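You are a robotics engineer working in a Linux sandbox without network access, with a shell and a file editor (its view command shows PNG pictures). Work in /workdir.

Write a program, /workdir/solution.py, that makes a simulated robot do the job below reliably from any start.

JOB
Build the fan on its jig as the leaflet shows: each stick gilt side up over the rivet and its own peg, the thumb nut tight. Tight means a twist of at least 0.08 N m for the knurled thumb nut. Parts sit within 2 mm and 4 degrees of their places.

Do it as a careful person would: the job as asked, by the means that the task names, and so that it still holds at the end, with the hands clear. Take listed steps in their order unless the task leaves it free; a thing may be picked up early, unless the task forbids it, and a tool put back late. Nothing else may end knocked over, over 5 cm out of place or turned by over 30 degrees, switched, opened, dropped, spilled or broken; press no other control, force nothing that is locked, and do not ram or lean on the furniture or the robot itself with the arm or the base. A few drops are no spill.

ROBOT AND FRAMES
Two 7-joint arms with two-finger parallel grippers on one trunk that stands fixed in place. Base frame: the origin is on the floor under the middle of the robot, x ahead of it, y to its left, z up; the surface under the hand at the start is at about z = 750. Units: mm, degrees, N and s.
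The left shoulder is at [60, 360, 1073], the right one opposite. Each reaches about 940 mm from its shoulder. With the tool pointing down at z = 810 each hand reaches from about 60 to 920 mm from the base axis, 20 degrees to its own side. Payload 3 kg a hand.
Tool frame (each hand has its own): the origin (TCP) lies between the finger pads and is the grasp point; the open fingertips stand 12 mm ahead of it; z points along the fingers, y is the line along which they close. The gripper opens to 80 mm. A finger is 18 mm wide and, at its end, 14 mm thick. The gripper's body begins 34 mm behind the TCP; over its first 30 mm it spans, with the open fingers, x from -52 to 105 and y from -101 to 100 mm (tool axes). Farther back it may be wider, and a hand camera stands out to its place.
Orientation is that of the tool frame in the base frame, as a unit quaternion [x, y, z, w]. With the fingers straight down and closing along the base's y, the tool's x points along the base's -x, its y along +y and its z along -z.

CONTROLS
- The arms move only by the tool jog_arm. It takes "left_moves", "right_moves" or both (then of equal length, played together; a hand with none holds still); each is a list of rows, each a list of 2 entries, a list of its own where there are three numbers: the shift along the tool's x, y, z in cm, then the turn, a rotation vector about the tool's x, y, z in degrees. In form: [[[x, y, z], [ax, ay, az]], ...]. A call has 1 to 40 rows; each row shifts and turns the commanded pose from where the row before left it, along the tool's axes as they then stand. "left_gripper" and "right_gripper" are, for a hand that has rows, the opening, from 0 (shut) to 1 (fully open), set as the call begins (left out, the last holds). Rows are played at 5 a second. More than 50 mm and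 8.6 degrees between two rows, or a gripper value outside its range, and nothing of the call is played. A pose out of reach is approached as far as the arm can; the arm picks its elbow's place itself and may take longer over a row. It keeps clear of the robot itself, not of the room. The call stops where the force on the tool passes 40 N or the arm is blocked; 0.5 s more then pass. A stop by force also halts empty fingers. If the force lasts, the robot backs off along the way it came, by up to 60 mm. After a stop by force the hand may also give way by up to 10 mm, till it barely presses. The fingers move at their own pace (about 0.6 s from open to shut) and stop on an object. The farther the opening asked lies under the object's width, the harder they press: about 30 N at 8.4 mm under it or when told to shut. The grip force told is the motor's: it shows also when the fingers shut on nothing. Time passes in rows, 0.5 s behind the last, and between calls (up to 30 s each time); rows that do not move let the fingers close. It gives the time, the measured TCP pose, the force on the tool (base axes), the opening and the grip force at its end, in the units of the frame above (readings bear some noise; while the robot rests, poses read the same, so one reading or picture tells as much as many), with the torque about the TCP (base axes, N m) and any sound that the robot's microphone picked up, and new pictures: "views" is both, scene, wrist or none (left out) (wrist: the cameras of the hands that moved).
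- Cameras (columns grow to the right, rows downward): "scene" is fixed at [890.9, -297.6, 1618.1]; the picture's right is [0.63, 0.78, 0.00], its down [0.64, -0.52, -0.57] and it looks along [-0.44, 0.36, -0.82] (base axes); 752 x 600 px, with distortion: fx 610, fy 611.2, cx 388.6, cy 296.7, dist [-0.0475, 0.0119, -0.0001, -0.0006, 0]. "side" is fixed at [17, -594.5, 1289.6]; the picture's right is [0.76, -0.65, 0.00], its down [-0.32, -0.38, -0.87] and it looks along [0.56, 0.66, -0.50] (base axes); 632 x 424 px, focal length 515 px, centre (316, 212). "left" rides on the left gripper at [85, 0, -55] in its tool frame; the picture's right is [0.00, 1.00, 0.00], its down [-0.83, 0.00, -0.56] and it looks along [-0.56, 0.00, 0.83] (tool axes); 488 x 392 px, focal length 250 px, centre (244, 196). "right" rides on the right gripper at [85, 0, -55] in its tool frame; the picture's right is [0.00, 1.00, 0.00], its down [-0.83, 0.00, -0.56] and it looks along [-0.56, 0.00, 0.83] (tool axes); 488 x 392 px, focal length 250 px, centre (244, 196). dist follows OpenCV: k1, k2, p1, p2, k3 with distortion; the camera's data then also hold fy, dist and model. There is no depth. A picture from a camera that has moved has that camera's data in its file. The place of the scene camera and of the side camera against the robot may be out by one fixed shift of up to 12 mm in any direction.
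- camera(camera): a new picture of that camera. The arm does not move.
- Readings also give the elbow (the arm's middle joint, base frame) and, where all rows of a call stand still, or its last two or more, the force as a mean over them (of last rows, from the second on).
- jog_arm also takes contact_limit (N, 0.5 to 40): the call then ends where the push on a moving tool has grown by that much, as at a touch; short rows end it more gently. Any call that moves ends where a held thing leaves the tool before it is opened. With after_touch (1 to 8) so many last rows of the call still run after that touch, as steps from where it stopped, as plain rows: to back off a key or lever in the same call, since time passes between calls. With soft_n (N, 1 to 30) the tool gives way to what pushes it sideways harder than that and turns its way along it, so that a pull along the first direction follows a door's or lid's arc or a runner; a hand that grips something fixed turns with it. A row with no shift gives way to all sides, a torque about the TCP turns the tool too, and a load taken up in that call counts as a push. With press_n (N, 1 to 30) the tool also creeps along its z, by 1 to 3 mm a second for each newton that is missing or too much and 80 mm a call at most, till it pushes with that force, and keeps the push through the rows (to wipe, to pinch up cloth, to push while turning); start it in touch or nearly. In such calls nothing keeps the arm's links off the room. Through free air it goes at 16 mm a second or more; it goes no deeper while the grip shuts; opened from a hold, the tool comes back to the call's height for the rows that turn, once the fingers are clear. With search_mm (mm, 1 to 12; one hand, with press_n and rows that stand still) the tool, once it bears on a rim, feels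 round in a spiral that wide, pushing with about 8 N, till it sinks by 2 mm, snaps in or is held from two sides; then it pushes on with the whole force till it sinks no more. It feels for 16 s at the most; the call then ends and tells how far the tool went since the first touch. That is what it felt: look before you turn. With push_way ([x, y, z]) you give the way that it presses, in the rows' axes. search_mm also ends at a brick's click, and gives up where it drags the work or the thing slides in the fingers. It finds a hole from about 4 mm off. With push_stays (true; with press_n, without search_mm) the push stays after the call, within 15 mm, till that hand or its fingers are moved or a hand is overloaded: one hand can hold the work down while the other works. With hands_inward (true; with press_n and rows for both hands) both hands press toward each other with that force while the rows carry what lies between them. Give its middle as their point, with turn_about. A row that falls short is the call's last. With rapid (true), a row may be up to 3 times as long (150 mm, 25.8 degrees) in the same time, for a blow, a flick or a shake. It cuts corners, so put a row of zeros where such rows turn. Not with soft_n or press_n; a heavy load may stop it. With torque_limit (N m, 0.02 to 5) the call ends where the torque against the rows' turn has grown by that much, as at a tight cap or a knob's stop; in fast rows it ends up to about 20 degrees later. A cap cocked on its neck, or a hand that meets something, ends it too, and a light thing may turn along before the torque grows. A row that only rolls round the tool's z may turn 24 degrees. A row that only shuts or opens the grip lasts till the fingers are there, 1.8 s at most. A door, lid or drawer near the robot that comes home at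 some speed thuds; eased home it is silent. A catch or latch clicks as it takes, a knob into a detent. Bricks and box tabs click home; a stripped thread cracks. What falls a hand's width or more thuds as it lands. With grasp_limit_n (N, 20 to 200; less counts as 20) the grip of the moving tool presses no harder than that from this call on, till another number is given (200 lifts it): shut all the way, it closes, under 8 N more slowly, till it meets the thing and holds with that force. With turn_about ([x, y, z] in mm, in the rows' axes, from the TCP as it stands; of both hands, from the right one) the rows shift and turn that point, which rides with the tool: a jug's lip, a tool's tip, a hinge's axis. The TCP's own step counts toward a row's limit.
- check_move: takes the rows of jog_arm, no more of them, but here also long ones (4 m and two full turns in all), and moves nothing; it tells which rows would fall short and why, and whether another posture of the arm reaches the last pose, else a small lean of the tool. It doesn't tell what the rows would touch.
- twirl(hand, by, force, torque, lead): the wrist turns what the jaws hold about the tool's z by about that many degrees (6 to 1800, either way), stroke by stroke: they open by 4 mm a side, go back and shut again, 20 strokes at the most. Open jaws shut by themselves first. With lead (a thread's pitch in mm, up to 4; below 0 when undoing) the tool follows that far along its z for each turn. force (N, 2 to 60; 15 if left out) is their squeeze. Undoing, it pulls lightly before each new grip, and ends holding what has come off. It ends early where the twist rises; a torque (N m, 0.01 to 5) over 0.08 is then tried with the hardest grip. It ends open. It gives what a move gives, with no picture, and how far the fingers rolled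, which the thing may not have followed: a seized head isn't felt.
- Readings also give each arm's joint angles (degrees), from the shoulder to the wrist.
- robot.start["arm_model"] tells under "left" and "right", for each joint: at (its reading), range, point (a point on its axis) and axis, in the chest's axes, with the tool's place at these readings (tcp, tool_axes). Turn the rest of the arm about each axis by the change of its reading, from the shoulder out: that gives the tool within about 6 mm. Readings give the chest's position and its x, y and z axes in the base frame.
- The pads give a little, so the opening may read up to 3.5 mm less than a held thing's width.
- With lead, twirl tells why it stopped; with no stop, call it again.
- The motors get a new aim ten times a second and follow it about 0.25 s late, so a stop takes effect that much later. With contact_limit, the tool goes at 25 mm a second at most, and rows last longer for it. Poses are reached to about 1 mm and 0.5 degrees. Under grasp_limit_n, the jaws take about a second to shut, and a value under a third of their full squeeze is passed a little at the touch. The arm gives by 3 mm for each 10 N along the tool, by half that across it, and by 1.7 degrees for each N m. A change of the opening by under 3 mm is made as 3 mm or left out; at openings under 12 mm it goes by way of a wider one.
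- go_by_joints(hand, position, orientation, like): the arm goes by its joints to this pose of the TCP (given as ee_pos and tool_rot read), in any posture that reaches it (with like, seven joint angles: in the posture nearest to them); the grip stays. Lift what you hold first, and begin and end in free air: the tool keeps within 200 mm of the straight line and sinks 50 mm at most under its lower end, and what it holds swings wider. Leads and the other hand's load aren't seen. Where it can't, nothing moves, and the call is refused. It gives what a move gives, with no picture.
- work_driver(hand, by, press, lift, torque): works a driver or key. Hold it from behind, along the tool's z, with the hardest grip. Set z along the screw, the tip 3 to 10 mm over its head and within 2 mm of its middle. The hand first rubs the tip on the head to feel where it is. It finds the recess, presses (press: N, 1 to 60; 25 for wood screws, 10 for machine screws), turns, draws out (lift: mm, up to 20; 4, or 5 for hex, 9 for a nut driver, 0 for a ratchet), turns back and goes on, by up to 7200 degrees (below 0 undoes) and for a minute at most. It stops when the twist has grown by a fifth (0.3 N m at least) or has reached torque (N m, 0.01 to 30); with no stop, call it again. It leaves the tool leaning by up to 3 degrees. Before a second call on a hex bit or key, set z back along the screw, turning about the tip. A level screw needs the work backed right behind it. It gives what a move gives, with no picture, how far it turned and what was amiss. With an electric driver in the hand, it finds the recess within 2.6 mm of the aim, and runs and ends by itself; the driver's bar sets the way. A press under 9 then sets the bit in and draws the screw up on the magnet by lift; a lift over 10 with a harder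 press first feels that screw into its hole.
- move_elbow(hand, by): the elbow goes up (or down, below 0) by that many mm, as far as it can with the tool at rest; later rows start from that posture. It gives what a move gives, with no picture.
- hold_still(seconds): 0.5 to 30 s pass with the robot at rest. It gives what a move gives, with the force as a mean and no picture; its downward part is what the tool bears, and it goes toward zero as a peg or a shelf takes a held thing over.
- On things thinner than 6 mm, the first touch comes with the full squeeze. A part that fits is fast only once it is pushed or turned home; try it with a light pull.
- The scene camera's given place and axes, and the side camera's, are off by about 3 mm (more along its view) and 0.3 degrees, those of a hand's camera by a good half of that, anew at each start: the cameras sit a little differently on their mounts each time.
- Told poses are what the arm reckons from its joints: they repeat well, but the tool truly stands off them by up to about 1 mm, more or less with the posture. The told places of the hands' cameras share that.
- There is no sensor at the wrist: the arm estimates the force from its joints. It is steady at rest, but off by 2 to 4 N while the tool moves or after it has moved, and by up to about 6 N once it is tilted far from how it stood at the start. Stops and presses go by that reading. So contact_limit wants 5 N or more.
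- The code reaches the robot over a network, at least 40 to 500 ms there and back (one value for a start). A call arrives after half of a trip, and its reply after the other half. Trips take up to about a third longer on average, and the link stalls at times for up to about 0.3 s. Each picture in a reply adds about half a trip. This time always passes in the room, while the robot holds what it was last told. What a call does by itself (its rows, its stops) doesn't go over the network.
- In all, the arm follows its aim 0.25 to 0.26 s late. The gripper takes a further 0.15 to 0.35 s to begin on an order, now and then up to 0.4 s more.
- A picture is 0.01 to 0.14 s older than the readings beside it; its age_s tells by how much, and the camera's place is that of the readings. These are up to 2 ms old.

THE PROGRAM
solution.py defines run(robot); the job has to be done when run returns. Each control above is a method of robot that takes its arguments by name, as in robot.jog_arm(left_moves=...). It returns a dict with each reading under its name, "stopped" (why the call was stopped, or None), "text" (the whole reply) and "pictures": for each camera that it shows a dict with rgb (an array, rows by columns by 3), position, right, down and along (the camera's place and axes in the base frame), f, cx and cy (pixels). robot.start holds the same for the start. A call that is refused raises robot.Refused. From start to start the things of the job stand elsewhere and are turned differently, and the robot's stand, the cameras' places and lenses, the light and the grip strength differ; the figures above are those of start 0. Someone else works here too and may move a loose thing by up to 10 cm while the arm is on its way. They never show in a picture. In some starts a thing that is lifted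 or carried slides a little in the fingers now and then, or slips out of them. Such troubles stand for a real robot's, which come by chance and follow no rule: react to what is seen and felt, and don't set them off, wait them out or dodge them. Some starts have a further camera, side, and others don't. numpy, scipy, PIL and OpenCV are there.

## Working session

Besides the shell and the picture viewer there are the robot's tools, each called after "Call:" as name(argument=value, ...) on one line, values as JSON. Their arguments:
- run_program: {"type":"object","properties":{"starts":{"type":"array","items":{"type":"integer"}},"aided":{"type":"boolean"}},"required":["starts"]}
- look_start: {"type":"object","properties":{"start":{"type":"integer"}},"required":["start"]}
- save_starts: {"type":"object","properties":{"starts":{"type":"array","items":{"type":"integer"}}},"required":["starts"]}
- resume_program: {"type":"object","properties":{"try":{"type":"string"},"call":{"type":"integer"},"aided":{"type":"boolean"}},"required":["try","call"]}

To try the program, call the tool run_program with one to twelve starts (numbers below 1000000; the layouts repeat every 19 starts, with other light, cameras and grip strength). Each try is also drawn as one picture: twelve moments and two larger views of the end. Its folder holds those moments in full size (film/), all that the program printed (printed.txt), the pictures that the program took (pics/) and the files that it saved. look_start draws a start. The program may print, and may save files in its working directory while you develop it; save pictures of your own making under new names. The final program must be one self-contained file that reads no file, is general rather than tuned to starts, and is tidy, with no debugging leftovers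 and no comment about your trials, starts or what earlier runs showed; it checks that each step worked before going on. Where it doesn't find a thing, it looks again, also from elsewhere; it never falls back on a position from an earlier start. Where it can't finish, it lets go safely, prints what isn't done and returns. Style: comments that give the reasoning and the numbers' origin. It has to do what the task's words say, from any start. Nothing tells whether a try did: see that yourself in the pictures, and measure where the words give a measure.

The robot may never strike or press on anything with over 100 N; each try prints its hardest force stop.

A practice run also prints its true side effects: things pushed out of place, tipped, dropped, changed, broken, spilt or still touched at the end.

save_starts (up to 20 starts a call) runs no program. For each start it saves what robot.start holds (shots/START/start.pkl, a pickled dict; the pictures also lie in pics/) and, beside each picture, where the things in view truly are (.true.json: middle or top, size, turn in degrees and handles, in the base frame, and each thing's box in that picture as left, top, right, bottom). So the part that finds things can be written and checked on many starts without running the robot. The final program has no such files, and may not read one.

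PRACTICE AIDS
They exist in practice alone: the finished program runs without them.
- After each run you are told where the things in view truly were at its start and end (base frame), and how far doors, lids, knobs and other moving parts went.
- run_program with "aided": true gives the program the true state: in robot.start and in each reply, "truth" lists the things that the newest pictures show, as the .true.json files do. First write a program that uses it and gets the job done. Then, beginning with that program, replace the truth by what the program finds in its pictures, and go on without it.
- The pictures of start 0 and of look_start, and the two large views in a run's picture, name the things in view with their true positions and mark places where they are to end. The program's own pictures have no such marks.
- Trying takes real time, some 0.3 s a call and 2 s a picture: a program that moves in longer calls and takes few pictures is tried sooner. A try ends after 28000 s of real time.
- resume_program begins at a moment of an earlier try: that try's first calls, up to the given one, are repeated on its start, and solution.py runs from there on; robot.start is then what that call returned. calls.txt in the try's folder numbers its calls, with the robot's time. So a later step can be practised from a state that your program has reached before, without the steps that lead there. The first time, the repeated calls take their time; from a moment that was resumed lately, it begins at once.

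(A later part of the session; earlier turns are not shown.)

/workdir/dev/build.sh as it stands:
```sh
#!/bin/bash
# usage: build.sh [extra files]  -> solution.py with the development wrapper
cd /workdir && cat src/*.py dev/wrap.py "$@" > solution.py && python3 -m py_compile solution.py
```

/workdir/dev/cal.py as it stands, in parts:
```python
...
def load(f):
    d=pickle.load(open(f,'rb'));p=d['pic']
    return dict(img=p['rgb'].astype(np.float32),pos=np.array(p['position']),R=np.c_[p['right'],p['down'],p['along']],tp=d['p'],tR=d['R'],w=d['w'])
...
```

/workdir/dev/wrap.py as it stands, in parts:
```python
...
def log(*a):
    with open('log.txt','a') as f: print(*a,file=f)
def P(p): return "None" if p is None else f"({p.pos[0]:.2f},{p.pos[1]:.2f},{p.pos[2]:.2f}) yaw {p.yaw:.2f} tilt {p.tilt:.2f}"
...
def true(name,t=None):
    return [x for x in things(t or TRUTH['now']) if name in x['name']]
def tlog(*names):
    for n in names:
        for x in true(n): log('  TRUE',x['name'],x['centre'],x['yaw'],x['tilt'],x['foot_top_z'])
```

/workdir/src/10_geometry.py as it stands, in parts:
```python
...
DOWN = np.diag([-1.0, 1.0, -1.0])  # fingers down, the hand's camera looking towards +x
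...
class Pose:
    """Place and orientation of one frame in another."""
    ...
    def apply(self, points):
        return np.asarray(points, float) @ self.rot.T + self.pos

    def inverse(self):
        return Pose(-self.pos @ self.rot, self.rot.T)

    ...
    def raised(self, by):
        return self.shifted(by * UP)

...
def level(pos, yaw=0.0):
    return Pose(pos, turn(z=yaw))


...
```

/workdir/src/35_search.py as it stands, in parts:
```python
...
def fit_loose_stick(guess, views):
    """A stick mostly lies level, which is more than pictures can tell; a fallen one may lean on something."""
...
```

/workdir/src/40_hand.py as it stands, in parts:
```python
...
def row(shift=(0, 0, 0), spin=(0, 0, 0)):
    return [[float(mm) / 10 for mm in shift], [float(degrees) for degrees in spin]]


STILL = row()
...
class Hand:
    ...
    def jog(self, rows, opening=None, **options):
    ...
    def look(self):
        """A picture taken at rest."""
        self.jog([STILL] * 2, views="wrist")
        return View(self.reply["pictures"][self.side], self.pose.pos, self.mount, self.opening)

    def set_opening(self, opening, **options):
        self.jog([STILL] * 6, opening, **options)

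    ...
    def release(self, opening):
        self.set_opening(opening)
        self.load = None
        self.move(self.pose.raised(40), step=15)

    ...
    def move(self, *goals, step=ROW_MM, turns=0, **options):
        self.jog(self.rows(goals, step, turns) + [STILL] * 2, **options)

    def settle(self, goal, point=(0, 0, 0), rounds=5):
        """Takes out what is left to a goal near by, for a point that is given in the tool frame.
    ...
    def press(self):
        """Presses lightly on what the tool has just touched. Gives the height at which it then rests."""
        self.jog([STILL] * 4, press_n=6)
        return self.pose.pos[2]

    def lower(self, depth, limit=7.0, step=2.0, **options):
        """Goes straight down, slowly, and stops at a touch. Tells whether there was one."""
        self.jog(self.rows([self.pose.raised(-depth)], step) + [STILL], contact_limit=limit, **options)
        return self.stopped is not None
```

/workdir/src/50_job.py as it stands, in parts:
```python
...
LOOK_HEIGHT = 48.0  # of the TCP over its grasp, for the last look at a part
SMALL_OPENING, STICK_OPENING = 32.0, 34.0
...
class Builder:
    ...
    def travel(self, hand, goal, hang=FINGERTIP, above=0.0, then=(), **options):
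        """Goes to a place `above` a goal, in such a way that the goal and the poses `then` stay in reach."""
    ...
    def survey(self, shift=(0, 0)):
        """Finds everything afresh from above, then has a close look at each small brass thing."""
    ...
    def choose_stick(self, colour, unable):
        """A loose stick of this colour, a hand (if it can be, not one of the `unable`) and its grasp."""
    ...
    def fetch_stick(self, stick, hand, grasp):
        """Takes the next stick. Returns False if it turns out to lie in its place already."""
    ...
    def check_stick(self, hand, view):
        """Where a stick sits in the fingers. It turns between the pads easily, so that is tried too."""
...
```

```bash
cd /workdir && cat dev/ed.py && cat > dev/xflat.py <<'E'

def run(robot):
    b=Builder(robot); b.survey(); room=b.room
    colour='red'; b.count=1
    stick,hand,grasp=b.choose_stick(colour,[b.hands[0]])
    b.fetch_stick(stick,hand,grasp)
    held=hand.load[1]
    # flat on the felt, in front of the right rack
    spots=[room.board@level((-150,-60,2.0),-90+90*0), room.jig@level((20,0,16.0),-20)]
    place=room.board@level((-150,-215,2.0),90)
    for surface,place in (('felt',room.board@level((150,-40,2.0),-90)),('plate',room.jig@level((25,40,16.0),-60))):
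        b.travel(hand,place@held.inverse(),above=12)
        hand.lower(14); hand.release(30)
        for variant in 'ABCDABCD':
            b.travel(hand,place@held.inverse(),above=LOOK_HEIGHT,opening=STICK_OPENING)
            seen,share=fit_loose_stick(place,[hand.look()]); place=level(seen.pos,seen.yaw)
            g=Pose(place.apply((44,0,8.3)),place.rot@DOWN)
            hand.move(g.raised(10),opening=24); hand.settle(g.raised(10),rounds=1)
            log('VARIANT',surface,variant,P(seen),share); tlog('red')
            hand.lower(14,step=3)
            if variant!='C': z0=hand.press()
            if variant=='B':
                for k in range(5):
                    hand.jog([row((0,0,-1)),STILL,STILL])
                    if hand.pose.pos[2]>z0+0.15: break
            if variant=='D': hand.jog([row((0,0,-2)),STILL,STILL])
            hand.set_opening(0)
            log('  CLOSED',hand.opening,hand.stopped)
            hand.move(hand.pose.raised(12),step=5)
            held=hand.pose.inverse()@place.raised(12); hand.load=colour,held
            try:
                held=b.check_stick(hand,hand.look()); tlog('red')
                hand.lower(14)
            except Trouble as t: log('  FAILED',t)
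            hand.release(30)
            held=Pose((44,0,8.3),DOWN).inverse()
        b.travel(hand,place@held.inverse(),above=LOOK_HEIGHT,opening=STICK_OPENING)
        seen,share=fit_loose_stick(place,[hand.look()]); place=level(seen.pos,seen.yaw)
        g=Pose(place.apply((44,0,8.3)),place.rot@DOWN)
        hand.move(g.raised(10),opening=24);hand.lower(14,step=3);hand.set_opening(0);hand.move(hand.pose.raised(12),step=5)
        hand.load=colour,held
E
dev/build.sh dev/xflat.py; python3 - <<'E'
import json,glob
for s in (0,1,2,3,4,5):
    for f in glob.glob(f'/workdir/shots/{s}/**/*scene*.true.json',recursive=True):
        t=json.load(open(f)); t=t['things'] if isinstance(t,dict) else t
        print(s,[(x['name'][:12],x['centre'],x['yaw']) for x in t if any(k in x['name'] for k in ('jig','red','rivet','nut','board','mat'))])
E
```

```text
class F:
    def __init__(s,name):
        import glob
        s.path=glob.glob(f'/workdir/src/{name}*.py')[0]; s.s=open(s.path).read()
    def rep(s,a,b):
        assert s.s.count(a)==1,(s.s.count(a),a)
        s.s=s.s.replace(a,b); s.save()
    def between(s,a,b,new):
        i=s.s.index(a); j=s.s.index(b,i)
        s.s=s.s[:i]+new+s.s[j:]; s.save()
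    def save(s): open(s.path,'w').write(s.s)
0 [('fan jig', [493.0, 100.0, 780.0], -90.0), ('fan rivet', [336.0, 104.0, 775.0], -54.0), ('red fan stic', [538.0, -196.0, 770.0], -90.0), ('knurled thum', [326.0, 275.0, 766.0], 4.0), ('fan kit boar', [468.0, 100.0, 759.0], -90.0)]
1 [('fan jig', [493.0, 50.0, 780.0], -90.0), ('fan rivet', [308.0, 286.0, 775.0], -58.0), ('red fan stic', [538.0, -246.0, 770.0], -90.0), ('knurled thum', [626.0, -74.0, 766.0], 148.0), ('fan kit boar', [468.0, 50.0, 759.0], -90.0)]
2 [('fan jig', [493.0, 50.0, 780.0], -90.0), ('fan rivet', [361.0, -35.0, 775.0], -177.0), ('red fan stic', [538.0, -246.0, 770.0], -90.0), ('knurled thum', [267.0, 252.0, 757.0], 113.0), ('fan kit boar', [468.0, 50.0, 759.0], -90.0)]
3 [('fan jig', [493.0, 50.0, 780.0], -90.0), ('fan rivet', [350.0, 96.0, 775.0], -46.0), ('red fan stic', [538.0, -246.0, 770.0], -90.0), ('knurled thum', [321.0, 207.0, 766.0], 154.0), ('fan kit boar', [468.0, 50.0, 759.0], -90.0)]
4 [('fan jig', [493.0, 100.0, 780.0], -90.0), ('fan rivet', [294.0, 210.0, 775.0], 16.0), ('red fan stic', [538.0, -196.0, 770.0], -90.0), ('knurled thum', [308.0, 252.0, 766.0], 75.0), ('fan kit boar', [468.0, 100.0, 759.0], -90.0)]
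5 [('fan jig', [493.0, 50.0, 780.0], -90.0), ('fan rivet', [256.0, 79.0, 766.0], 86.0), ('red fan stic', [538.0, -246.0, 770.0], -90.0), ('knurled thum', [357.0, 128.0, 766.0], 72.0), ('fan kit boar', [468.0, 50.0, 759.0], -90.0)]
```

```bash
cd /workdir && sed -i "s/room.board@level((150,-40,2.0),-90)/room.board@level((-125,-110,2.0),90)/; s/room.jig@level((25,40,16.0),-60)/room.jig@level((65,-85,16.0),90)/" dev/xflat.py && dev/build.sh dev/xflat.py
```

```text
(no output)
```

Call:
run_program(starts=[1], aided=true)

```text
start 1: the program crashed; ended at 342 s after 201 calls; force stops 5, the hardest at 43 N; side effects: fan jig is still touched; fan stick1 is still touched; fan jig does not stay where it was left; fan stick1 does not stay where it was left; picture: runs/036_start1/film.png
truly, at the start (base frame, mm): fan jig middle [493.0, 50.0, 780.0], turned -90.0 degrees; fan rivet middle [308.0, 286.0, 775.0], turned -58.0 degrees; fan guard stick middle [373.0, 347.0, 770.0], turned 90.0 degrees; red fan stick middle [538.0, -246.0, 770.0], turned -90.0 degrees; orange fan stick middle [503.0, 347.0, 770.0], turned 90.0 degrees; yellow fan stick middle [343.0, -246.0, 770.0], turned -90.0 degrees; green fan stick middle [603.0, -246.0, 770.0], turned -90.0 degrees; teal fan stick middle [438.0, 347.0, 770.0], turned 90.0 degrees; blue fan stick middle [408.0, -246.0, 770.0], turned -90.0 degrees; purple fan stick middle [568.0, 347.0, 770.0], turned 90.0 degrees; fan guard stick middle [473.0, -246.0, 770.0], turned -90.0 degrees; knurled thumb nut middle [626.0, -74.0, 766.0], turned 148.0 degrees; fan kit board middle [468.0, 50.0, 759.0], turned -90.0 degrees; fan leaflet middle [789.0, -4.0, 883.0], turned -96.0 degrees
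truly, at the end (base frame, mm): fan jig middle [479.0, 47.0, 827.0], turned -93.0 degrees; fan rivet middle [308.0, 286.0, 775.0], turned -58.0 degrees; fan guard stick middle [373.0, 347.0, 770.0], turned 90.0 degrees; red fan stick middle [462.0, 21.0, 844.0], turned 119.0 degrees; orange fan stick middle [503.0, 347.0, 770.0], turned 90.0 degrees; yellow fan stick middle [343.0, -246.0, 770.0], turned -90.0 degrees; green fan stick middle [603.0, -246.0, 770.0], turned -90.0 degrees; teal fan stick middle [438.0, 347.0, 770.0], turned 90.0 degrees; blue fan stick middle [408.0, -246.0, 770.0], turned -90.0 degrees; purple fan stick middle [568.0, 347.0, 770.0], turned 90.0 degrees; fan guard stick middle [473.0, -246.0, 770.0], turned -90.0 degrees; knurled thumb nut middle [626.0, -74.0, 766.0], turned 148.0 degrees; fan kit board middle [468.0, 50.0, 759.0], turned -90.0 degrees; fan leaflet middle [789.0, -4.0, 883.0], turned -96.0 degrees; label roll middle [270.0, 820.0, 925.0], turned 90.0 degrees
Traceback (most recent call last):
  File "solution.py", line 1808, in run
    b.travel(hand,place@held.inverse(),above=LOOK_HEIGHT,opening=STICK_OPENING)
    ~~~~~~~~^^^^^^^^^^^^^^^^^^^^^^^^^^^^^^^^^^^^^^^^^^^^^^^^^^^^^^^^^^^^^^^^^^^
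  File "solution.py", line 1130, in travel
    raise Trouble(f"the {hand.side} hand was {hand.stopped}")
<run_path>.Trouble: the right hand was stopped in row 2 (right hand): the force on the tool passed its limit at 43 N (the readings are from after the stop); the commanded pose is now the measured one
```

```bash
cd /workdir && sed -n '/VARIANT/,$p' runs/036_start1/log.txt | sed -E 's/ q \[[^]]*\]//; s/stopped in row/ROW/; s/\(right hand\): the force on the tool//; s/; the commanded.*//; s/ h [-0-9.]+ sw \[[^]]*\]//' | grep -v "look v" | cut -c1-150 | head -230
```

```text
VARIANT felt A (342.71,-60.27,760.84) yaw 89.94 tilt 0.39 0.991869918699187
  TRUE red fan stick [342.0, 21.0, 760.0] 90.0 0 [759.0, 761.0]
    r t=112.0 [342.2 -16.6 771. ] w 24.4 gf 0.3 f [ 0.1 -0.3 -1.2] ROW 4  passed its limit at 40 N (the readings are from after the stop)
    r t=113.6 [342.3 -16.6 771. ] w 24.4 gf 0.3 f [-1.  -2.   7.4] 
    r t=114.8 [342.5 -16.5 771. ] w 13.2 gf 39.8 f [-0.3  0.1 -0.4] ROW 1  passed its limit at 40 N (the readings are from after the stop)
  CLOSED 13.2 ROW 1  passed its limit at 40 N (the readings are from after the stop)
    r t=116.5 [342.6 -16.4 782.6] w 13.2 gf 35.8 f [-0.5  0.2 -0.6] 
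    r t=117.6 [342.5 -16.4 782.6] w 13.2 gf 36.8 f [-0.5  0.2 -0.7] 
  held [43.41 -0.03  8.98] [ 0.09  1.93 -0.04] 0.96 1
  TRUE red fan stick [342.0, 21.0, 770.0] 90.0 1 [767.0, 773.0]
    r t=120.0 [342.3 -16.7 771.4] w 13.2 gf 37.2 f [-1.2  0.1 -0.6] ROW 8  changed by as much as was asked
    r t=122.3 [342.4 -16.6 771.4] w 30.4 gf 0.1 f [-1.1  0.4 -0.9] 
    r t=124.0 [342.1 -16.4 810.8] w 30.4 gf 0.0 f [-1.2 -0.1 -0.6] 
    r t=126.3 [343.1 -17.3 817.9] w 34.3 gf 0.0 f [ 0.4  0.1 -1.5] 
    r t=127.4 [343.1 -17.3 817.9] w 34.3 gf 0.0 f [ 0.6  0.  -1.5] 
    r t=128.9 [342.6 -15.7 778.6] w 24.4 gf 0.0 f [-0.6  1.4 -0.8] 
    r t=130.2 [342.9 -16.8 779.6] w 24.4 gf 0.1 f [-0.6  1.  -0.9] 
VARIANT felt B (342.62,-60.50,761.05) yaw 90.03 tilt 0.36 0.991869918699187
  TRUE red fan stick [342.0, 21.0, 760.0] 90.0 0 [759.0, 761.0]
    r t=132.0 [343.  -17.3 771. ] w 24.4 gf 0.1 f [-0.3  0.9 -1.4] ROW 5  changed by as much as was asked
    r t=133.5 [342.9 -16.4 771.1] w 24.1 gf 0.1 f [ 0.9 -0.9  4.4] 
    r t=134.8 [342.8 -16.5 771.1] w 24.1 gf 0.0 f [ 0.5 -1.3  2.1] 
    r t=136.1 [342.8 -16.5 771.1] w 24.4 gf 0.1 f [ 0.2 -0.6 -0.8] 
    r t=137.4 [343.  -16.5 771.9] w 24.4 gf 0.1 f [-0.3  0.4 -0.3] 
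    r t=140.1 [342.8 -16.8 773.2] w 0.0 gf 28.5 f [ 0.7 -1.5  2.7] 
  CLOSED 0.0 None
    r t=141.8 [342.5 -16.6 783.9] w 0.0 gf 28.5 f [-1.1 -0.3 -1.1] 
    r t=142.9 [342.5 -16.6 783.9] w 0.0 gf 28.6 f [-1.3 -0.3 -1.1] 
  FAILED the right hand has lost what it held
    r t=145.4 [342.5 -16.6 783.9] w 30.0 gf 0.0 f [-1.2 -0.3 -1. ] 
    r t=147.1 [342.6 -16.6 823.7] w 30.0 gf 0.1 f [-0.6 -1.  -1.3] 
    r t=149.4 [342.6 -16.6 817.9] w 34.0 gf 0.1 f [-1.7 -0.5 -0.3] 
    r t=150.5 [342.6 -16.6 817.9] w 34.0 gf 0.0 f [-1.8 -0.4 -0.3] 
    r t=152.0 [342.3 -18.1 779.1] w 24.1 gf 0.1 f [-1.3 -1.7 -0.2] 
    r t=153.3 [343.4 -17.8 779. ] w 24.1 gf 0.0 f [-1.8 -1.9 -0.7] 
VARIANT felt C (342.79,-61.91,761.18) yaw 89.97 tilt 0.42 0.9959349593495935
  TRUE red fan stick [342.0, 19.0, 760.0] 90.0 0 [759.0, 761.0]
    r t=155.0 [343.6 -18.3 771.2] w 24.1 gf 0.0 f [ 0.7 -0.2  0.3] ROW 5  changed by as much as was asked
    r t=157.4 [343.5 -18.3 771.2] w 13.2 gf 39.9 f [ 0.   0.1 -0.3] 
  CLOSED 13.2 None
    r t=159.1 [343.7 -17.8 782.9] w 13.2 gf 39.9 f [-0.3 -0.6  0.3] 
    r t=160.2 [343.7 -17.8 782.8] w 13.2 gf 40.1 f [ 0.  -0.7  0.3] 
  held [43.63 -0.11  9.21] [0.04 0.69 0.11] 0.97 1
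  TRUE red fan stick [343.0, 20.0, 772.0] 90.0 0 [771.0, 773.0]
    r t=162.8 [343.5 -18.6 771. ] w 13.2 gf 40.0 f [-2.4 -0.4  0.7] ROW 8  changed by as much as was asked
    r t=165.1 [343.5 -18.6 771. ] w 30.4 gf 0.1 f [-2.2 -0.3  0.1] 
    r t=166.8 [343.4 -18.2 810.8] w 30.4 gf 0.0 f [-0.3 -0.3 -0.5] 
    r t=169.1 [343.6 -18.4 817.6] w 34.3 gf 0.0 f [-1.1 -0.6 -0.7] 
    r t=170.2 [343.5 -18.4 817.6] w 34.3 gf 0.0 f [-1.  -0.5 -0.7] 
    r t=171.7 [343.7 -17.5 779.5] w 24.4 gf 0.1 f [ 0.2 -1.1  0.3] 
    r t=172.9 [344.3 -18.7 779.5] w 24.4 gf 0.1 f [0.2 0.1 0.9] 
VARIANT felt D (344.01,-62.29,761.22) yaw 90.21 tilt 0.41 0.991869918699187
  TRUE red fan stick [344.0, 19.0, 760.0] 90.0 0 [759.0, 761.0]
    r t=174.7 [344.  -19.  770.9] w 24.4 gf 0.1 f [ 0.1 -0.9  0.1] ROW 5  changed by as much as was asked
    r t=176.3 [344.1 -18.9 770.9] w 24.4 gf 0.3 f [-1.1 -2.2  5.8] 
    r t=177.6 [344.1 -19.  770.9] w 24.4 gf 0.1 f [-0.1 -0.6 -0.7] 
    r t=179.9 [344.1 -18.9 770.9] w 13.2 gf 40.4 f [-0.3 -0.5 -0.3] 
  CLOSED 13.2 None
    r t=181.6 [344.1 -18.7 782.6] w 13.2 gf 39.5 f [ 1.2 -0.2 -1.9] 
    r t=182.7 [344.1 -18.8 782.6] w 13.2 gf 39.4 f [ 1.2 -0.3 -1.8] 
  held [42.87 -0.11  9.22] [-0.    0.66  0.08] 0.96 1
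  TRUE red fan stick [344.0, 20.0, 772.0] 90.0 0 [771.0, 773.0]
    r t=185.2 [344.1 -19.2 771.1] w 13.2 gf 40.0 f [-1.4 -0.1 -0.5] ROW 8  changed by as much as was asked
    r t=187.5 [344.1 -19.2 771.1] w 30.4 gf 0.0 f [-1.3 -0.1 -0.5] 
    r t=189.2 [344.3 -19.6 810.6] w 30.4 gf 0.0 f [-0.6 -0.9 -1.3] 
    r t=191.6 [343.7 -17.9 817.5] w 34.3 gf 0.1 f [-1.7 -0.9 -0.8] 
    r t=192.7 [343.7 -17.9 817.5] w 34.3 gf 0.1 f [-1.7 -0.8 -0.9] 
    r t=194.2 [344.7 -18.2 779.2] w 24.4 gf 0.1 f [ 0.4 -1.8 -1.4] 
    r t=195.5 [343.1 -18.  779.3] w 24.4 gf 0.1 f [ 0.4 -0.7 -1.5] 
VARIANT felt A (344.53,-62.05,760.92) yaw 90.18 tilt 0.39 0.991869918699187
  TRUE red fan stick [344.0, 19.0, 760.0] 90.0 0 [759.0, 761.0]
    r t=197.2 [343.  -18.5 771.2] w 24.4 gf 0.1 f [-1.6 -2.9  2.6] ROW 5  changed by as much as was asked
    r t=198.7 [343.2 -18.4 771.2] w 24.4 gf 0.5 f [-2.1 -2.9  6.4] 
    r t=201.0 [343.4 -18.1 771.2] w 13.2 gf 39.5 f [-1.5 -1.4  5.8] 
  CLOSED 13.2 None
    r t=202.7 [343.4 -17.7 781.2] w 13.2 gf 39.9 f [-0.8 -0.1 -2.3] 
    r t=203.8 [343.3 -17.7 781.2] w 13.2 gf 40.5 f [-0.9 -0.2 -2.2] 
  held [43.81 -0.07  7.13] [-1.66  1.14  0.14] 0.97 1
  TRUE red fan stick [343.0, 20.0, 772.0] 90.0 2 [769.0, 774.0]
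    r t=206.2 [343.7 -18.1 771.2] w 13.2 gf 40.6 f [-0.9  0.2 -0.6] ROW 7  changed by as much as was asked
    r t=208.5 [343.7 -18.1 771.2] w 30.4 gf 0.0 f [-1.1  0.4 -0.8] 
    r t=210.2 [343.6 -17.9 810.4] w 30.4 gf 0.1 f [-0.9 -1.8 -0.2] 
    r t=212.6 [343.9 -18.  817.7] w 34.3 gf 0.1 f [-1.4 -1.9 -0.1] 
    r t=213.7 [343.9 -18.1 817.8] w 34.3 gf 0.1 f [-1.4 -1.9 -0.2] 
    r t=215.2 [344.3 -18.3 778.9] w 24.4 gf 0.1 f [-0.7 -0.2 -0.8] 
    r t=216.5 [343.  -17.2 779.1] w 24.4 gf 0.1 f [-0.1 -0.8  0. ] 
VARIANT felt B (343.98,-61.95,761.12) yaw 90.22 tilt 0.40 0.9959349593495935
  TRUE red fan stick [343.0, 19.0, 760.0] 90.0 0 [759.0, 761.0]
    r t=218.2 [343.  -17.6 771.2] w 24.4 gf 0.0 f [ 0.6 -0.5 -0.6] ROW 5  changed by as much as was asked
    r t=219.8 [343.2 -17.4 771.2] w 24.4 gf 0.3 f [-0.2 -1.5  4.4] 
    r t=221.1 [343.2 -17.5 771.2] w 24.1 gf 0.0 f [ 0.6 -0.7  1.2] 
    r t=222.4 [343.2 -17.5 771.2] w 24.4 gf 0.1 f [ 0.7  0.  -2. ] 
    r t=223.7 [343.  -16.9 772.1] w 24.4 gf 0.1 f [ 1.4 -0.3 -2.3] 
    r t=226.0 [342.9 -16.8 773. ] w 0.0 gf 29.1 f [-0.7 -1.4  2.4] 
  CLOSED 0.0 None
    r t=227.7 [343.2 -17.1 783.9] w 0.0 gf 29.2 f [-0.4  0.  -1.3] 
    r t=228.8 [343.2 -17.  783.8] w 0.0 gf 29.2 f [-1.1 -0.3 -0.4] 
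  FAILED the right hand has lost what it held
    r t=231.2 [343.2 -17.  783.8] w 30.0 gf 0.1 f [-1.1 -0.5 -0.4] 
    r t=232.9 [343.  -17.  823.7] w 30.0 gf 0.1 f [-0.2 -0.6 -0.7] 
    r t=235.3 [343.8 -18.  817.3] w 34.0 gf 0.1 f [ 0.2 -1.4 -0.7] 
    r t=236.4 [343.8 -18.  817.3] w 34.0 gf 0.2 f [ 0.2 -1.4 -0.8] 
    r t=237.9 [344.1 -18.3 779.5] w 24.1 gf 0.1 f [-0.2  0.  -1.3] 
    r t=239.2 [345.8 -16.4 779.4] w 24.1 gf 0.0 f [ 0.   0.4 -0.4] 
VARIANT felt C (344.74,-61.67,760.84) yaw 90.22 tilt 0.38 0.991869918699187
  TRUE red fan stick [344.0, 19.0, 760.0] 90.0 0 [759.0, 761.0]
    r t=240.9 [345.7 -17.2 771. ] w 24.1 gf 0.0 f [ 0.1  0.1 -0.5] ROW 5  changed by as much as was asked
    r t=243.2 [345.7 -17.1 771. ] w 13.2 gf 40.3 f [-0.9  0.6 -1.5] 
  CLOSED 13.2 None
    r t=244.9 [345.6 -16.5 782.5] w 13.2 gf 40.5 f [ 1.3 -1.8 -1.2] 
    r t=246.0 [345.6 -16.5 782.5] w 13.2 gf 40.2 f [ 1.3 -1.8 -1.1] 
  held [44.5  -0.1   8.13] [0.52 1.   0.05] 0.96 1
  TRUE red fan stick [345.0, 20.0, 772.0] 90.0 1 [770.0, 774.0]
    r t=248.6 [345.8 -17.1 771.2] w 13.2 gf 39.9 f [ 0.1 -0.2  0.9] ROW 8  changed by as much as was asked
    r t=250.9 [345.8 -17.  771.2] w 30.4 gf 0.1 f [-0.2  0.2  0. ] 
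    r t=252.6 [345.8 -16.7 810.4] w 30.4 gf 0.0 f [-1.3  0.1 -1.3] 
    r t=255.1 [344.8 -18.2 817.5] w 34.3 gf 0.0 f [-0.2 -1.4 -1.2] 
    r t=256.2 [344.8 -18.2 817.6] w 34.3 gf 0.1 f [-0.1 -1.4 -1.1] 
    r t=257.7 [345.5 -17.9 779.8] w 24.1 gf 0.0 f [-0.1 -1.4 -2.1] 
    r t=259.0 [346.3 -17.4 779.8] w 24.1 gf 0.1 f [ 0.7 -1.6 -1.6] 
VARIANT felt D (346.12,-61.72,761.14) yaw 90.18 tilt 0.39 0.9796747967479674
  TRUE red fan stick [346.0, 20.0, 760.0] 90.0 0 [759.0, 761.0]
    r t=260.6 [347.3 -17.  771.1] w 24.1 gf 0.0 f [-0.4 -0.8 -1.6] ROW 5  changed by as much as was asked
    r t=262.1 [347.5 -17.  771. ] w 24.1 gf 0.0 f [-1.8 -1.8  4.1] 
    r t=263.4 [347.5 -17.  771.1] w 24.1 gf 0.1 f [-0.3 -1.3 -1.2] 
    r t=265.8 [347.5 -17.  771.1] w 13.2 gf 40.3 f [ 0.  -1.6 -0.9] 
  CLOSED 13.2 None
    r t=267.5 [346.9 -17.1 782.7] w 13.2 gf 39.9 f [ 0.1 -1.3 -1.1] 
    r t=268.6 [346.9 -17.1 782.7] w 13.2 gf 39.7 f [ 0.1 -1.4 -1.2] 
  held [44.27  0.26  7.5 ] [ 2.33  1.18 -0.56] 0.96 1
  TRUE red fan stick [347.0, 20.0, 773.0] 90.0 3 [770.0, 775.0]
    r t=271.2 [346.7 -17.3 771.2] w 13.2 gf 40.4 f [-1.4 -1.6  0.9] ROW 8  changed by as much as was asked
    r t=273.5 [346.7 -17.3 771.2] w 30.4 gf 0.1 f [-1.2 -1.6  0.2] 
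    r t=275.2 [347.  -17.2 811.1] w 30.4 gf 0.0 f [-0.1 -2.  -1.7] 
    r t=277.5 [346.2 -17.5 817.6] w 34.3 gf 0.1 f [-1.1 -0.6  0.9] 
    r t=278.6 [346.1 -17.5 817.6] w 34.3 gf 0.1 f [-1.3 -0.5  0.9] 
    r t=280.1 [347.3 -17.3 778.8] w 24.1 gf 0.0 f [ 0.6  0.2 -1.8] 
    r t=281.6 [346.9 -17.6 771.2] w 24.1 gf 0.1 f [-1.6 -0.3  0. ] ROW 5  passed its limit at 40 N (the readings are from after the stop)
    r t=284.1 [346.9 -17.6 771.1] w 13.2 gf 39.9 f [-2.1 -0.9 -0.4] 
    r t=285.9 [347.1 -17.5 782.7] w 13.2 gf 40.3 f [-1.2 -1.2 -1.8] 
    r t=288.6 [477.3   9.3 797.2] w 13.2 gf 40.0 f [ 1.5 -0.7 -1.1] 
    r t=291.0 [477.4   9.8 785.1] w 13.2 gf 39.7 f [ 0.2 -1.4 -0.5] ROW 8  changed by as much as was asked
    r t=293.3 [477.6   9.8 785.1] w 30.4 gf 0.0 f [ 0.3 -1.1 -0.5] 
    r t=295.0 [477.5   9.5 824.7] w 30.4 gf 0.2 f [-2.3 -0.1  0.2] 
    r t=297.4 [477.4   9.4 832.5] w 34.3 gf 0.1 f [-0.9  0.1 -1. ] 
    r t=298.5 [477.4   9.4 832.5] w 34.3 gf 0.1 f [-0.8  0.3 -1. ] 
    r t=299.9 [477.8   9.5 793. ] w 24.4 gf 0.2 f [ 0.2 -0.9 -0.3] 
    r t=301.2 [477.1  10.1 792.9] w 24.4 gf 0.0 f [-0.1 -0.6 -0.1] 
VARIANT plate A (477.43,-34.53,774.95) yaw 89.82 tilt 0.32 1.0
  TRUE red fan stick [477.0, 47.0, 774.0] 90.0 0 [773.0, 775.0]
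    r t=303.1 [477.1   9.9 785.1] w 24.1 gf 0.1 f [-1.   0.1  0.7] ROW 6  changed by as much as was asked
    r t=304.6 [477.6  10.1 785.1] w 24.4 gf 0.9 f [-2.  -1.5  6.5] 
    r t=306.9 [477.9  10.4 785.1] w 13.2 gf 40.1 f [-1.2  0.5  4.5] 
  CLOSED 13.2 None
    r t=308.6 [476.9   9.8 795.1] w 13.2 gf 40.3 f [-0.4 -1.3 -0.6] 
    r t=309.7 [476.9   9.9 795. ] w 13.2 gf 39.8 f [-0.4 -1.1 -0.7] 
  held [43.92  0.1   8.57] [ 1.35  0.67 -0.32] 0.95 1
  TRUE red fan stick [477.0, 47.0, 785.0] 90.0 2 [783.0, 787.0]
    r t=312.1 [477.   10.4 784.9] w 13.2 gf 39.6 f [-0.9 -1.2  0.2] ROW 8  changed by as much as was asked
    r t=314.4 [477.1  10.4 784.9] w 30.4 gf 0.1 f [-0.6 -1.4 -0.7] 
    r t=316.1 [477.1   9.8 824.9] w 30.4 gf 0.1 f [-1.3  0.2 -0.7] 
    r t=318.4 [478.   10.3 830.9] w 34.3 gf 0.1 f [-1.5 -1.6 -0.1] 
    r t=319.6 [478.   10.3 830.9] w 34.3 gf 0.1 f [-1.4 -1.6 -0.1] 
    r t=321.0 [476.3   9.7 793.6] w 24.1 gf 0.0 f [-0.2 -0.5 -0.8] 
    r t=322.3 [477.8   9.3 793.6] w 24.1 gf 0.2 f [-0.2 -1.5 -0.8] 
VARIANT plate B (477.06,-34.23,775.03) yaw 89.61 tilt 0.34 1.0
  TRUE red fan stick [477.0, 47.0, 774.0] 90.0 0 [773.0, 775.0]
    r t=324.2 [478.2   9.8 784.9] w 24.1 gf 0.0 f [-0.7 -1.3 -0.1] ROW 6  changed by as much as was asked
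    r t=325.6 [478.6  10.  784.9] w 24.4 gf 0.4 f [-2.3 -2.7  6.3] 
    r t=327.0 [478.7  10.  784.9] w 24.4 gf 0.0 f [-1.3 -1.5  1.9] 
    r t=328.3 [478.7  10.  784.9] w 24.4 gf 0.1 f [-1.3 -1.6  1.8] 
    r t=329.6 [478.6  10.  784.9] w 24.1 gf 0.1 f [-0.8 -0.8 -1.1] 
    r t=330.9 [478.6  10.  786.6] w 24.1 gf 0.2 f [-0.1 -0.5 -0.6] 
    r t=332.1 [479.2  11.1 789.3] w 7.9 gf 0.1 f [-0.9 -1.3  2.6] ROW 1  passed its limit at 40 N (the readings are from after the stop)
  CLOSED 7.9 ROW 1  passed its limit at 40 N (the readings are from after the stop)
    r t=333.8 [478.6  10.5 800.1] w 7.9 gf 0.1 f [ 0.   0.6 -1.1] 
    r t=334.9 [478.5  10.6 800.3] w 8.2 gf 0.6 f [-0.5  0.7 -0.7] 
  held [45.09  2.18 11.7 ] [ 1.17  0.31 -1.76] 0.56 18
  FAILED the red stick has slid in the fingers
    r t=337.9 [478.3  10.7 800.5] w 30.0 gf 0.0 f [-0.2  0.5  1.1] 
    r t=339.6 [478.3  10.6 839.2] w 30.0 gf 0.1 f [ 0.1  0.1 -1.7] 
    r t=341.0 [484.8   7.9 855.4] w 34.0 gf 0.1 f [ 0.8 -2.   3.4] ROW 2  passed its limit at 43 N (the readings are from after the stop)
```

```bash
cd /workdir && sed -n '596,655p' runs/035_start54/log.txt | sed -E 's/stopped in row/ROW/; s/\((right|left) hand\): the force on the tool//; s/; the commanded.*//' | grep -v "look v" | cut -c1-260
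```

```text
    l t=931.0 [489.6 270.7 790.7] h 60.1 sw [0. 0.] w 34.6 gf 0.1 f [ 2.9 -0.9 -2.5] q [ 146  -24 -142  145  -44   21  104] 
    l t=932.4 [489.  272.1 790.7] h 59.6 sw [0. 0.] w 34.6 gf 0.1 f [ 2.3 -1.6 -2.5] q [ 146  -24 -142  145  -44   21  103] 
    l t=934.4 [488.9 271.8 781.3] h 59.6 sw [ 0.1  -0.06] w 34.6 gf 0.2 f [ 1.3 -0.8 -3.3] q [ 146  -26 -143  144  -48   21  106] ROW 6  changed by as much as was asked
    l t=936.1 [489.3 271.6 781.1] h 59.6 sw [ 0.36 -0.07] w 35.0 gf 0.5 f [-0.9  0.2  5.9] q [ 146  -26 -143  144  -48   22  106] 
  down 0.2821909673045866
    l t=937.4 [488.9 271.6 781.2] h 59.7 sw [ 0.55 -0.19] w 13.4 gf 32.8 f [ 0.7 -1.5 -3.4] q [ 146  -26 -143  144  -48   22  106] ROW 1  passed its limit at 40 N (the readings are from after the stop)
    l t=939.0 [489.  272.1 790.6] h 59.7 sw [ 0.5  -0.29] w 13.4 gf 32.7 f [ 1.5 -0.3 -2.1] q [ 144  -25 -141  144  -46   22  104] 
    l t=948.2 [432.5 -42.1 827.1] h 117.6 sw [1.27 0.77] w 13.3 gf 32.7 f [ 1.7 -0.4 -2.5] q [ 157  -64 -107  122  -74   61 -152] 
    l t=949.8 [432.5 -42.  825.1] h 117.7 sw [1.12 0.81] w 13.3 gf 33.1 f [ 1.  -0.4 -2.1] q [ 157  -64 -108  122  -74   61 -152] 
    l t=951.1 [432.5 -41.9 825.1] h 117.7 sw [1.12 0.81] w 13.3 gf 33.3 f [ 1.  -0.5 -2.3] q [ 157  -64 -108  122  -74   61 -152] 
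  held [47.97  0.08  6.91] [-0.35  2.59 -0.19] 0.86 2
  jig (460.81,-91.81,759.87) yaw 89.65 tilt 0.10 0.91
  rivet [-0.34 -0.49 -0.  ] 0.98
    l t=952.8 [439.3 -50.3 818.3] h 117.7 sw [ 0.64 -2.83] w 13.3 gf 33.5 f [ 1.  -1.1 -1.7] q [ 161  -65 -109  117  -72   65 -153] 
    l t=954.2 [439.3 -49.7 819.5] h 117.7 sw [ 0.74 -2.77] w 13.3 gf 32.8 f [ 0.7 -1.7 -2. ] q [ 161  -65 -109  117  -72   65 -153] 
    l t=955.7 [439.1 -49.7 819.4] h 117.8 sw [ 0.06 -2.77] w 13.3 gf 32.5 f [ 0.5 -1.6 -1.7] q [ 161  -64 -109  118  -72   65 -152] 
    l t=957.7 [438.9 -49.8 813. ] h 117.8 sw [ 0.1  -2.61] w 13.4 gf 32.9 f [-0.3 -3.  -0.9] q [ 162  -65 -110  117  -73   65 -152] 
    l t=962.3 [439.2 -51.3 810.6] h 117.9 sw [ 0.72 -6.52] w 13.4 gf 32.7 f [ 0.1 -1.6 -2.1] q [ 160  -79 -102  114  -80   80 -151] 
    l t=963.6 [439.2 -51.3 810.5] h 117.9 sw [ 0.72 -6.52] w 13.4 gf 33.9 f [ 0.1 -1.5 -2.1] q [ 160  -79 -102  114  -80   80 -151] 
  held [45.47  0.13 -0.67] [-0.33 14.82 -0.27] 0.95 16
TRIAL 2 0 105 (15, 15) [1.19 0.53 5.97] slip [ 0.   12.22 -0.04]
    l t=966.5 [441.  -53.  823.1] h 118.0 sw [  0.23 -14.88] w 13.4 gf 32.9 f [ 1.  -1.2 -1.6] q [ 164  -91  -93  106  -84  100 -151] 
    check 0 left hand would fall short: row 8 (row 8: joint 1, 2 at its end (1 is at the shoulder); short by 6.0 mm and 11.0 degrees; another posture of the arm reaches the last pose)
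HANDOVER
    check 0 left hand would fall short: row 3, 4, 5, 6, 7, 8, 9 (row 3: joint 1, 2 at its end (1 is at the shoulder); short by 31.0 mm and 28.0 degrees; another posture of the arm reaches the last pose)
    check 0 left hand would fall short: row 3, 4, 5, 6, 7, 8, 9 (row 3: joint 1, 2 at its end (1 is at the shoulder); short by 34.0 mm and 29.0 degrees; another posture of the arm reaches the last pose)
    check 0 left hand would fall short: row 3, 4, 5, 6, 7, 8, 9 (row 3: joint 1, 2 at its end (1 is at the shoulder); short by 30.0 mm and 28.0 degrees; another posture of the arm reaches the last pose)
    check 1 left hand would fall short: row 12, 13, 14, 15 (row 12: joint 2, 7 at its end (1 is at the shoulder); short by 8.0 mm and 9.0 degrees; another posture of the arm reaches the last pose)
    check 1 left hand would fall short: row 12, 13, 14, 15 (row 12: the arm would meet the robot's body; short by 29.0 mm and 27.0 degrees; another posture of the arm reaches the last pose)
    check 1 left hand would fall short: row 10, 12, 13, 14, 15 (row 10: the arm would meet the robot's body; short by 17.0 mm and 16.0 degrees; another posture of the arm reaches the last pose)
    check 0 left hand would fall short: row 3, 4, 5, 6, 7, 8, 9 (row 3: joint 1, 2 at its end (1 is at the shoulder); short by 34.0 mm and 29.0 degrees; another posture of the arm reaches the last pose)
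    check 0 left hand would fall short: row 3, 4, 5, 6, 7, 8, 9 (row 3: joint 1, 2 at its end (1 is at the shoulder); short by 30.0 mm and 28.0 degrees; another posture of the arm reaches the last pose)
    check 0 left hand would fall short: row 3, 4, 5, 6, 7, 8, 9 (row 3: joint 1, 2 at its end (1 is at the shoulder); short by 28.0 mm and 23.0 degrees; another posture of the arm reaches the last pose)
TROUBLE no hand can get there
    l t=970.9 [440.9 -53.1 823.1] h 118.0 sw [  0.17 -14.78] w 13.4 gf 33.2 f [ 1.  -1.2 -1.6] q [ 164  -91  -93  106  -84  100 -151] 
    check 1 left hand would fall short: row 12, 13, 14, 15 (row 12: joint 2, 7 at its end (1 is at the shoulder); short by 8.0 mm and 9.0 degrees; another posture of the arm reaches the last pose)
    check 1 left hand would fall short: row 12, 13, 14, 15 (row 12: the arm would meet the robot's body; short by 29.0 mm and 26.0 degrees; another posture of the arm reaches the last pose)
    check 1 left hand would fall short: row 10, 12, 13, 14, 15 (row 10: the arm would meet the robot's body; short by 16.0 mm and 15.0 degrees; another posture of the arm reaches the last pose)
    check 0 left hand would fall short: row 3, 4, 5, 6, 7, 8, 9 (row 3: joint 1 at its end (1 is at the shoulder); short by 31.0 mm and 27.0 degrees; another posture of the arm reaches the last pose)
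    check 0 left hand would fall short: row 3, 4, 5, 6, 7, 8, 9 (row 3: joint 1 at its end (1 is at the shoulder); short by 33.0 mm and 27.0 degrees; another posture of the arm reaches the last pose)
    check 0 left hand would fall short: row 3, 4, 5, 6, 7, 8, 9 (row 3: joint 1, 2 at its end (1 is at the shoulder); short by 30.0 mm and 29.0 degrees; another posture of the arm reaches the last pose)
    check 1 left hand would fall short: row 12, 13, 14, 15 (row 12: joint 2, 7 at its end (1 is at the shoulder); short by 11.0 mm and 12.0 degrees; another posture of the arm reaches the last pose)
    check 0 left hand would fall short: row 3, 4, 5, 6, 7, 8, 9 (row 3: joint 1 at its end (1 is at the shoulder); short by 33.0 mm and 27.0 degrees; another posture of the arm reaches the last pose)
    check 1 left hand would fall short: row 12, 13, 14, 15 (row 12: joint 2, 7 at its end (1 is at the shoulder); short by 7.0 mm and 8.0 degrees; another posture of the arm reaches the last pose)
    check 1 left hand would fall short: row 12, 13, 14, 15 (row 12: joint 2, 7 at its end (1 is at the shoulder); short by 15.0 mm and 15.0 degrees; another posture of the arm reaches the last pose)
    l t=977.5 [440.9 -53.7 806.5] h 118.0 sw [  0.23 -14.88] w 13.4 gf 33.1 f [ 1.2 -2.2 -2.2] q [ 164  -93  -94  106  -87  100 -152] ROW 12  changed by as much as was asked
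    l t=979.9 [441.1 -53.2 806.7] h 118.0 sw [  0.23 -14.88] w 27.4 gf 0.0 f [ 1.1 -2.  -2.3] q [ 164  -93  -94  106  -87  100 -152] 
    l t=981.7 [441.2 -52.9 846.6] h 118.0 sw [  0.23 -14.88] w 27.4 gf 0.1 f [ 1.  -1.6 -2.2] q [ 164  -87  -92  106  -81  100 -152] 
    l t=990.5 [ 417.5  469.1 1050.2] h 0.0 sw [ 0.   -0.23] w 27.4 gf 0.0 f [-0.4 -1.5 -2.7] q [ 62 -76 -61 146 -58  94  32] 
    l t=991.8 [ 417.6  469.1 1050.2] h 0.0 sw [ 0.11 -0.23] w 27.4 gf 0.0 f [-0.6 -1.5 -2.9] q [ 62 -76 -61 146 -58  94  32] 
    r t=992.9 [ 419.7 -370.1 1051. ] h 0.1 sw [-0.23  0.34] w 80.0 gf 0.0 f [-0.1 -0.4 -0.4] q [-26 -35  24 153  15  61 -14] 
    r t=995.4 [ 620.2 -220.6  996.7] h 0.1 sw [ 0.15 34.44] w 80.0 gf 0.1 f [-1.1 -0.5  0.2] q [-15  36  35  83  -8  99  22] 
    r t=996.6 [ 620.2 -220.1  996.7] h 0.1 sw [ 0.04 34.3 ] w 80.0 gf 0.0 f [-1.8 -0.8  0.2] q [-15  36  35  83  -8  99  22] 
    r t=999.0 [ 418.9 -219.6  996.5] h 0.1 sw [ 0.04 34.3 ] w 80.0 gf 0.0 f [-2.1 -0.2 -1. ] q [-23  -3  40 131  11  85  12] 
    r t=1000.3 [ 419.1 -219.6  996.5] h 0.1 sw [ 0.04 34.3 ] w 80.0 gf 0.2 f [-2.1 -0.3 -1.1] q [-23  -3  40 131  10  85  12] 
    l t=1002.7 [619.8 420.4 996.5] h 0.2 sw [ 0.07 34.44] w 80.0 gf 0.1 f [ 0.9 -2.  -3. ] q [ 124  -62 -100   83  -47  116   27] 
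```

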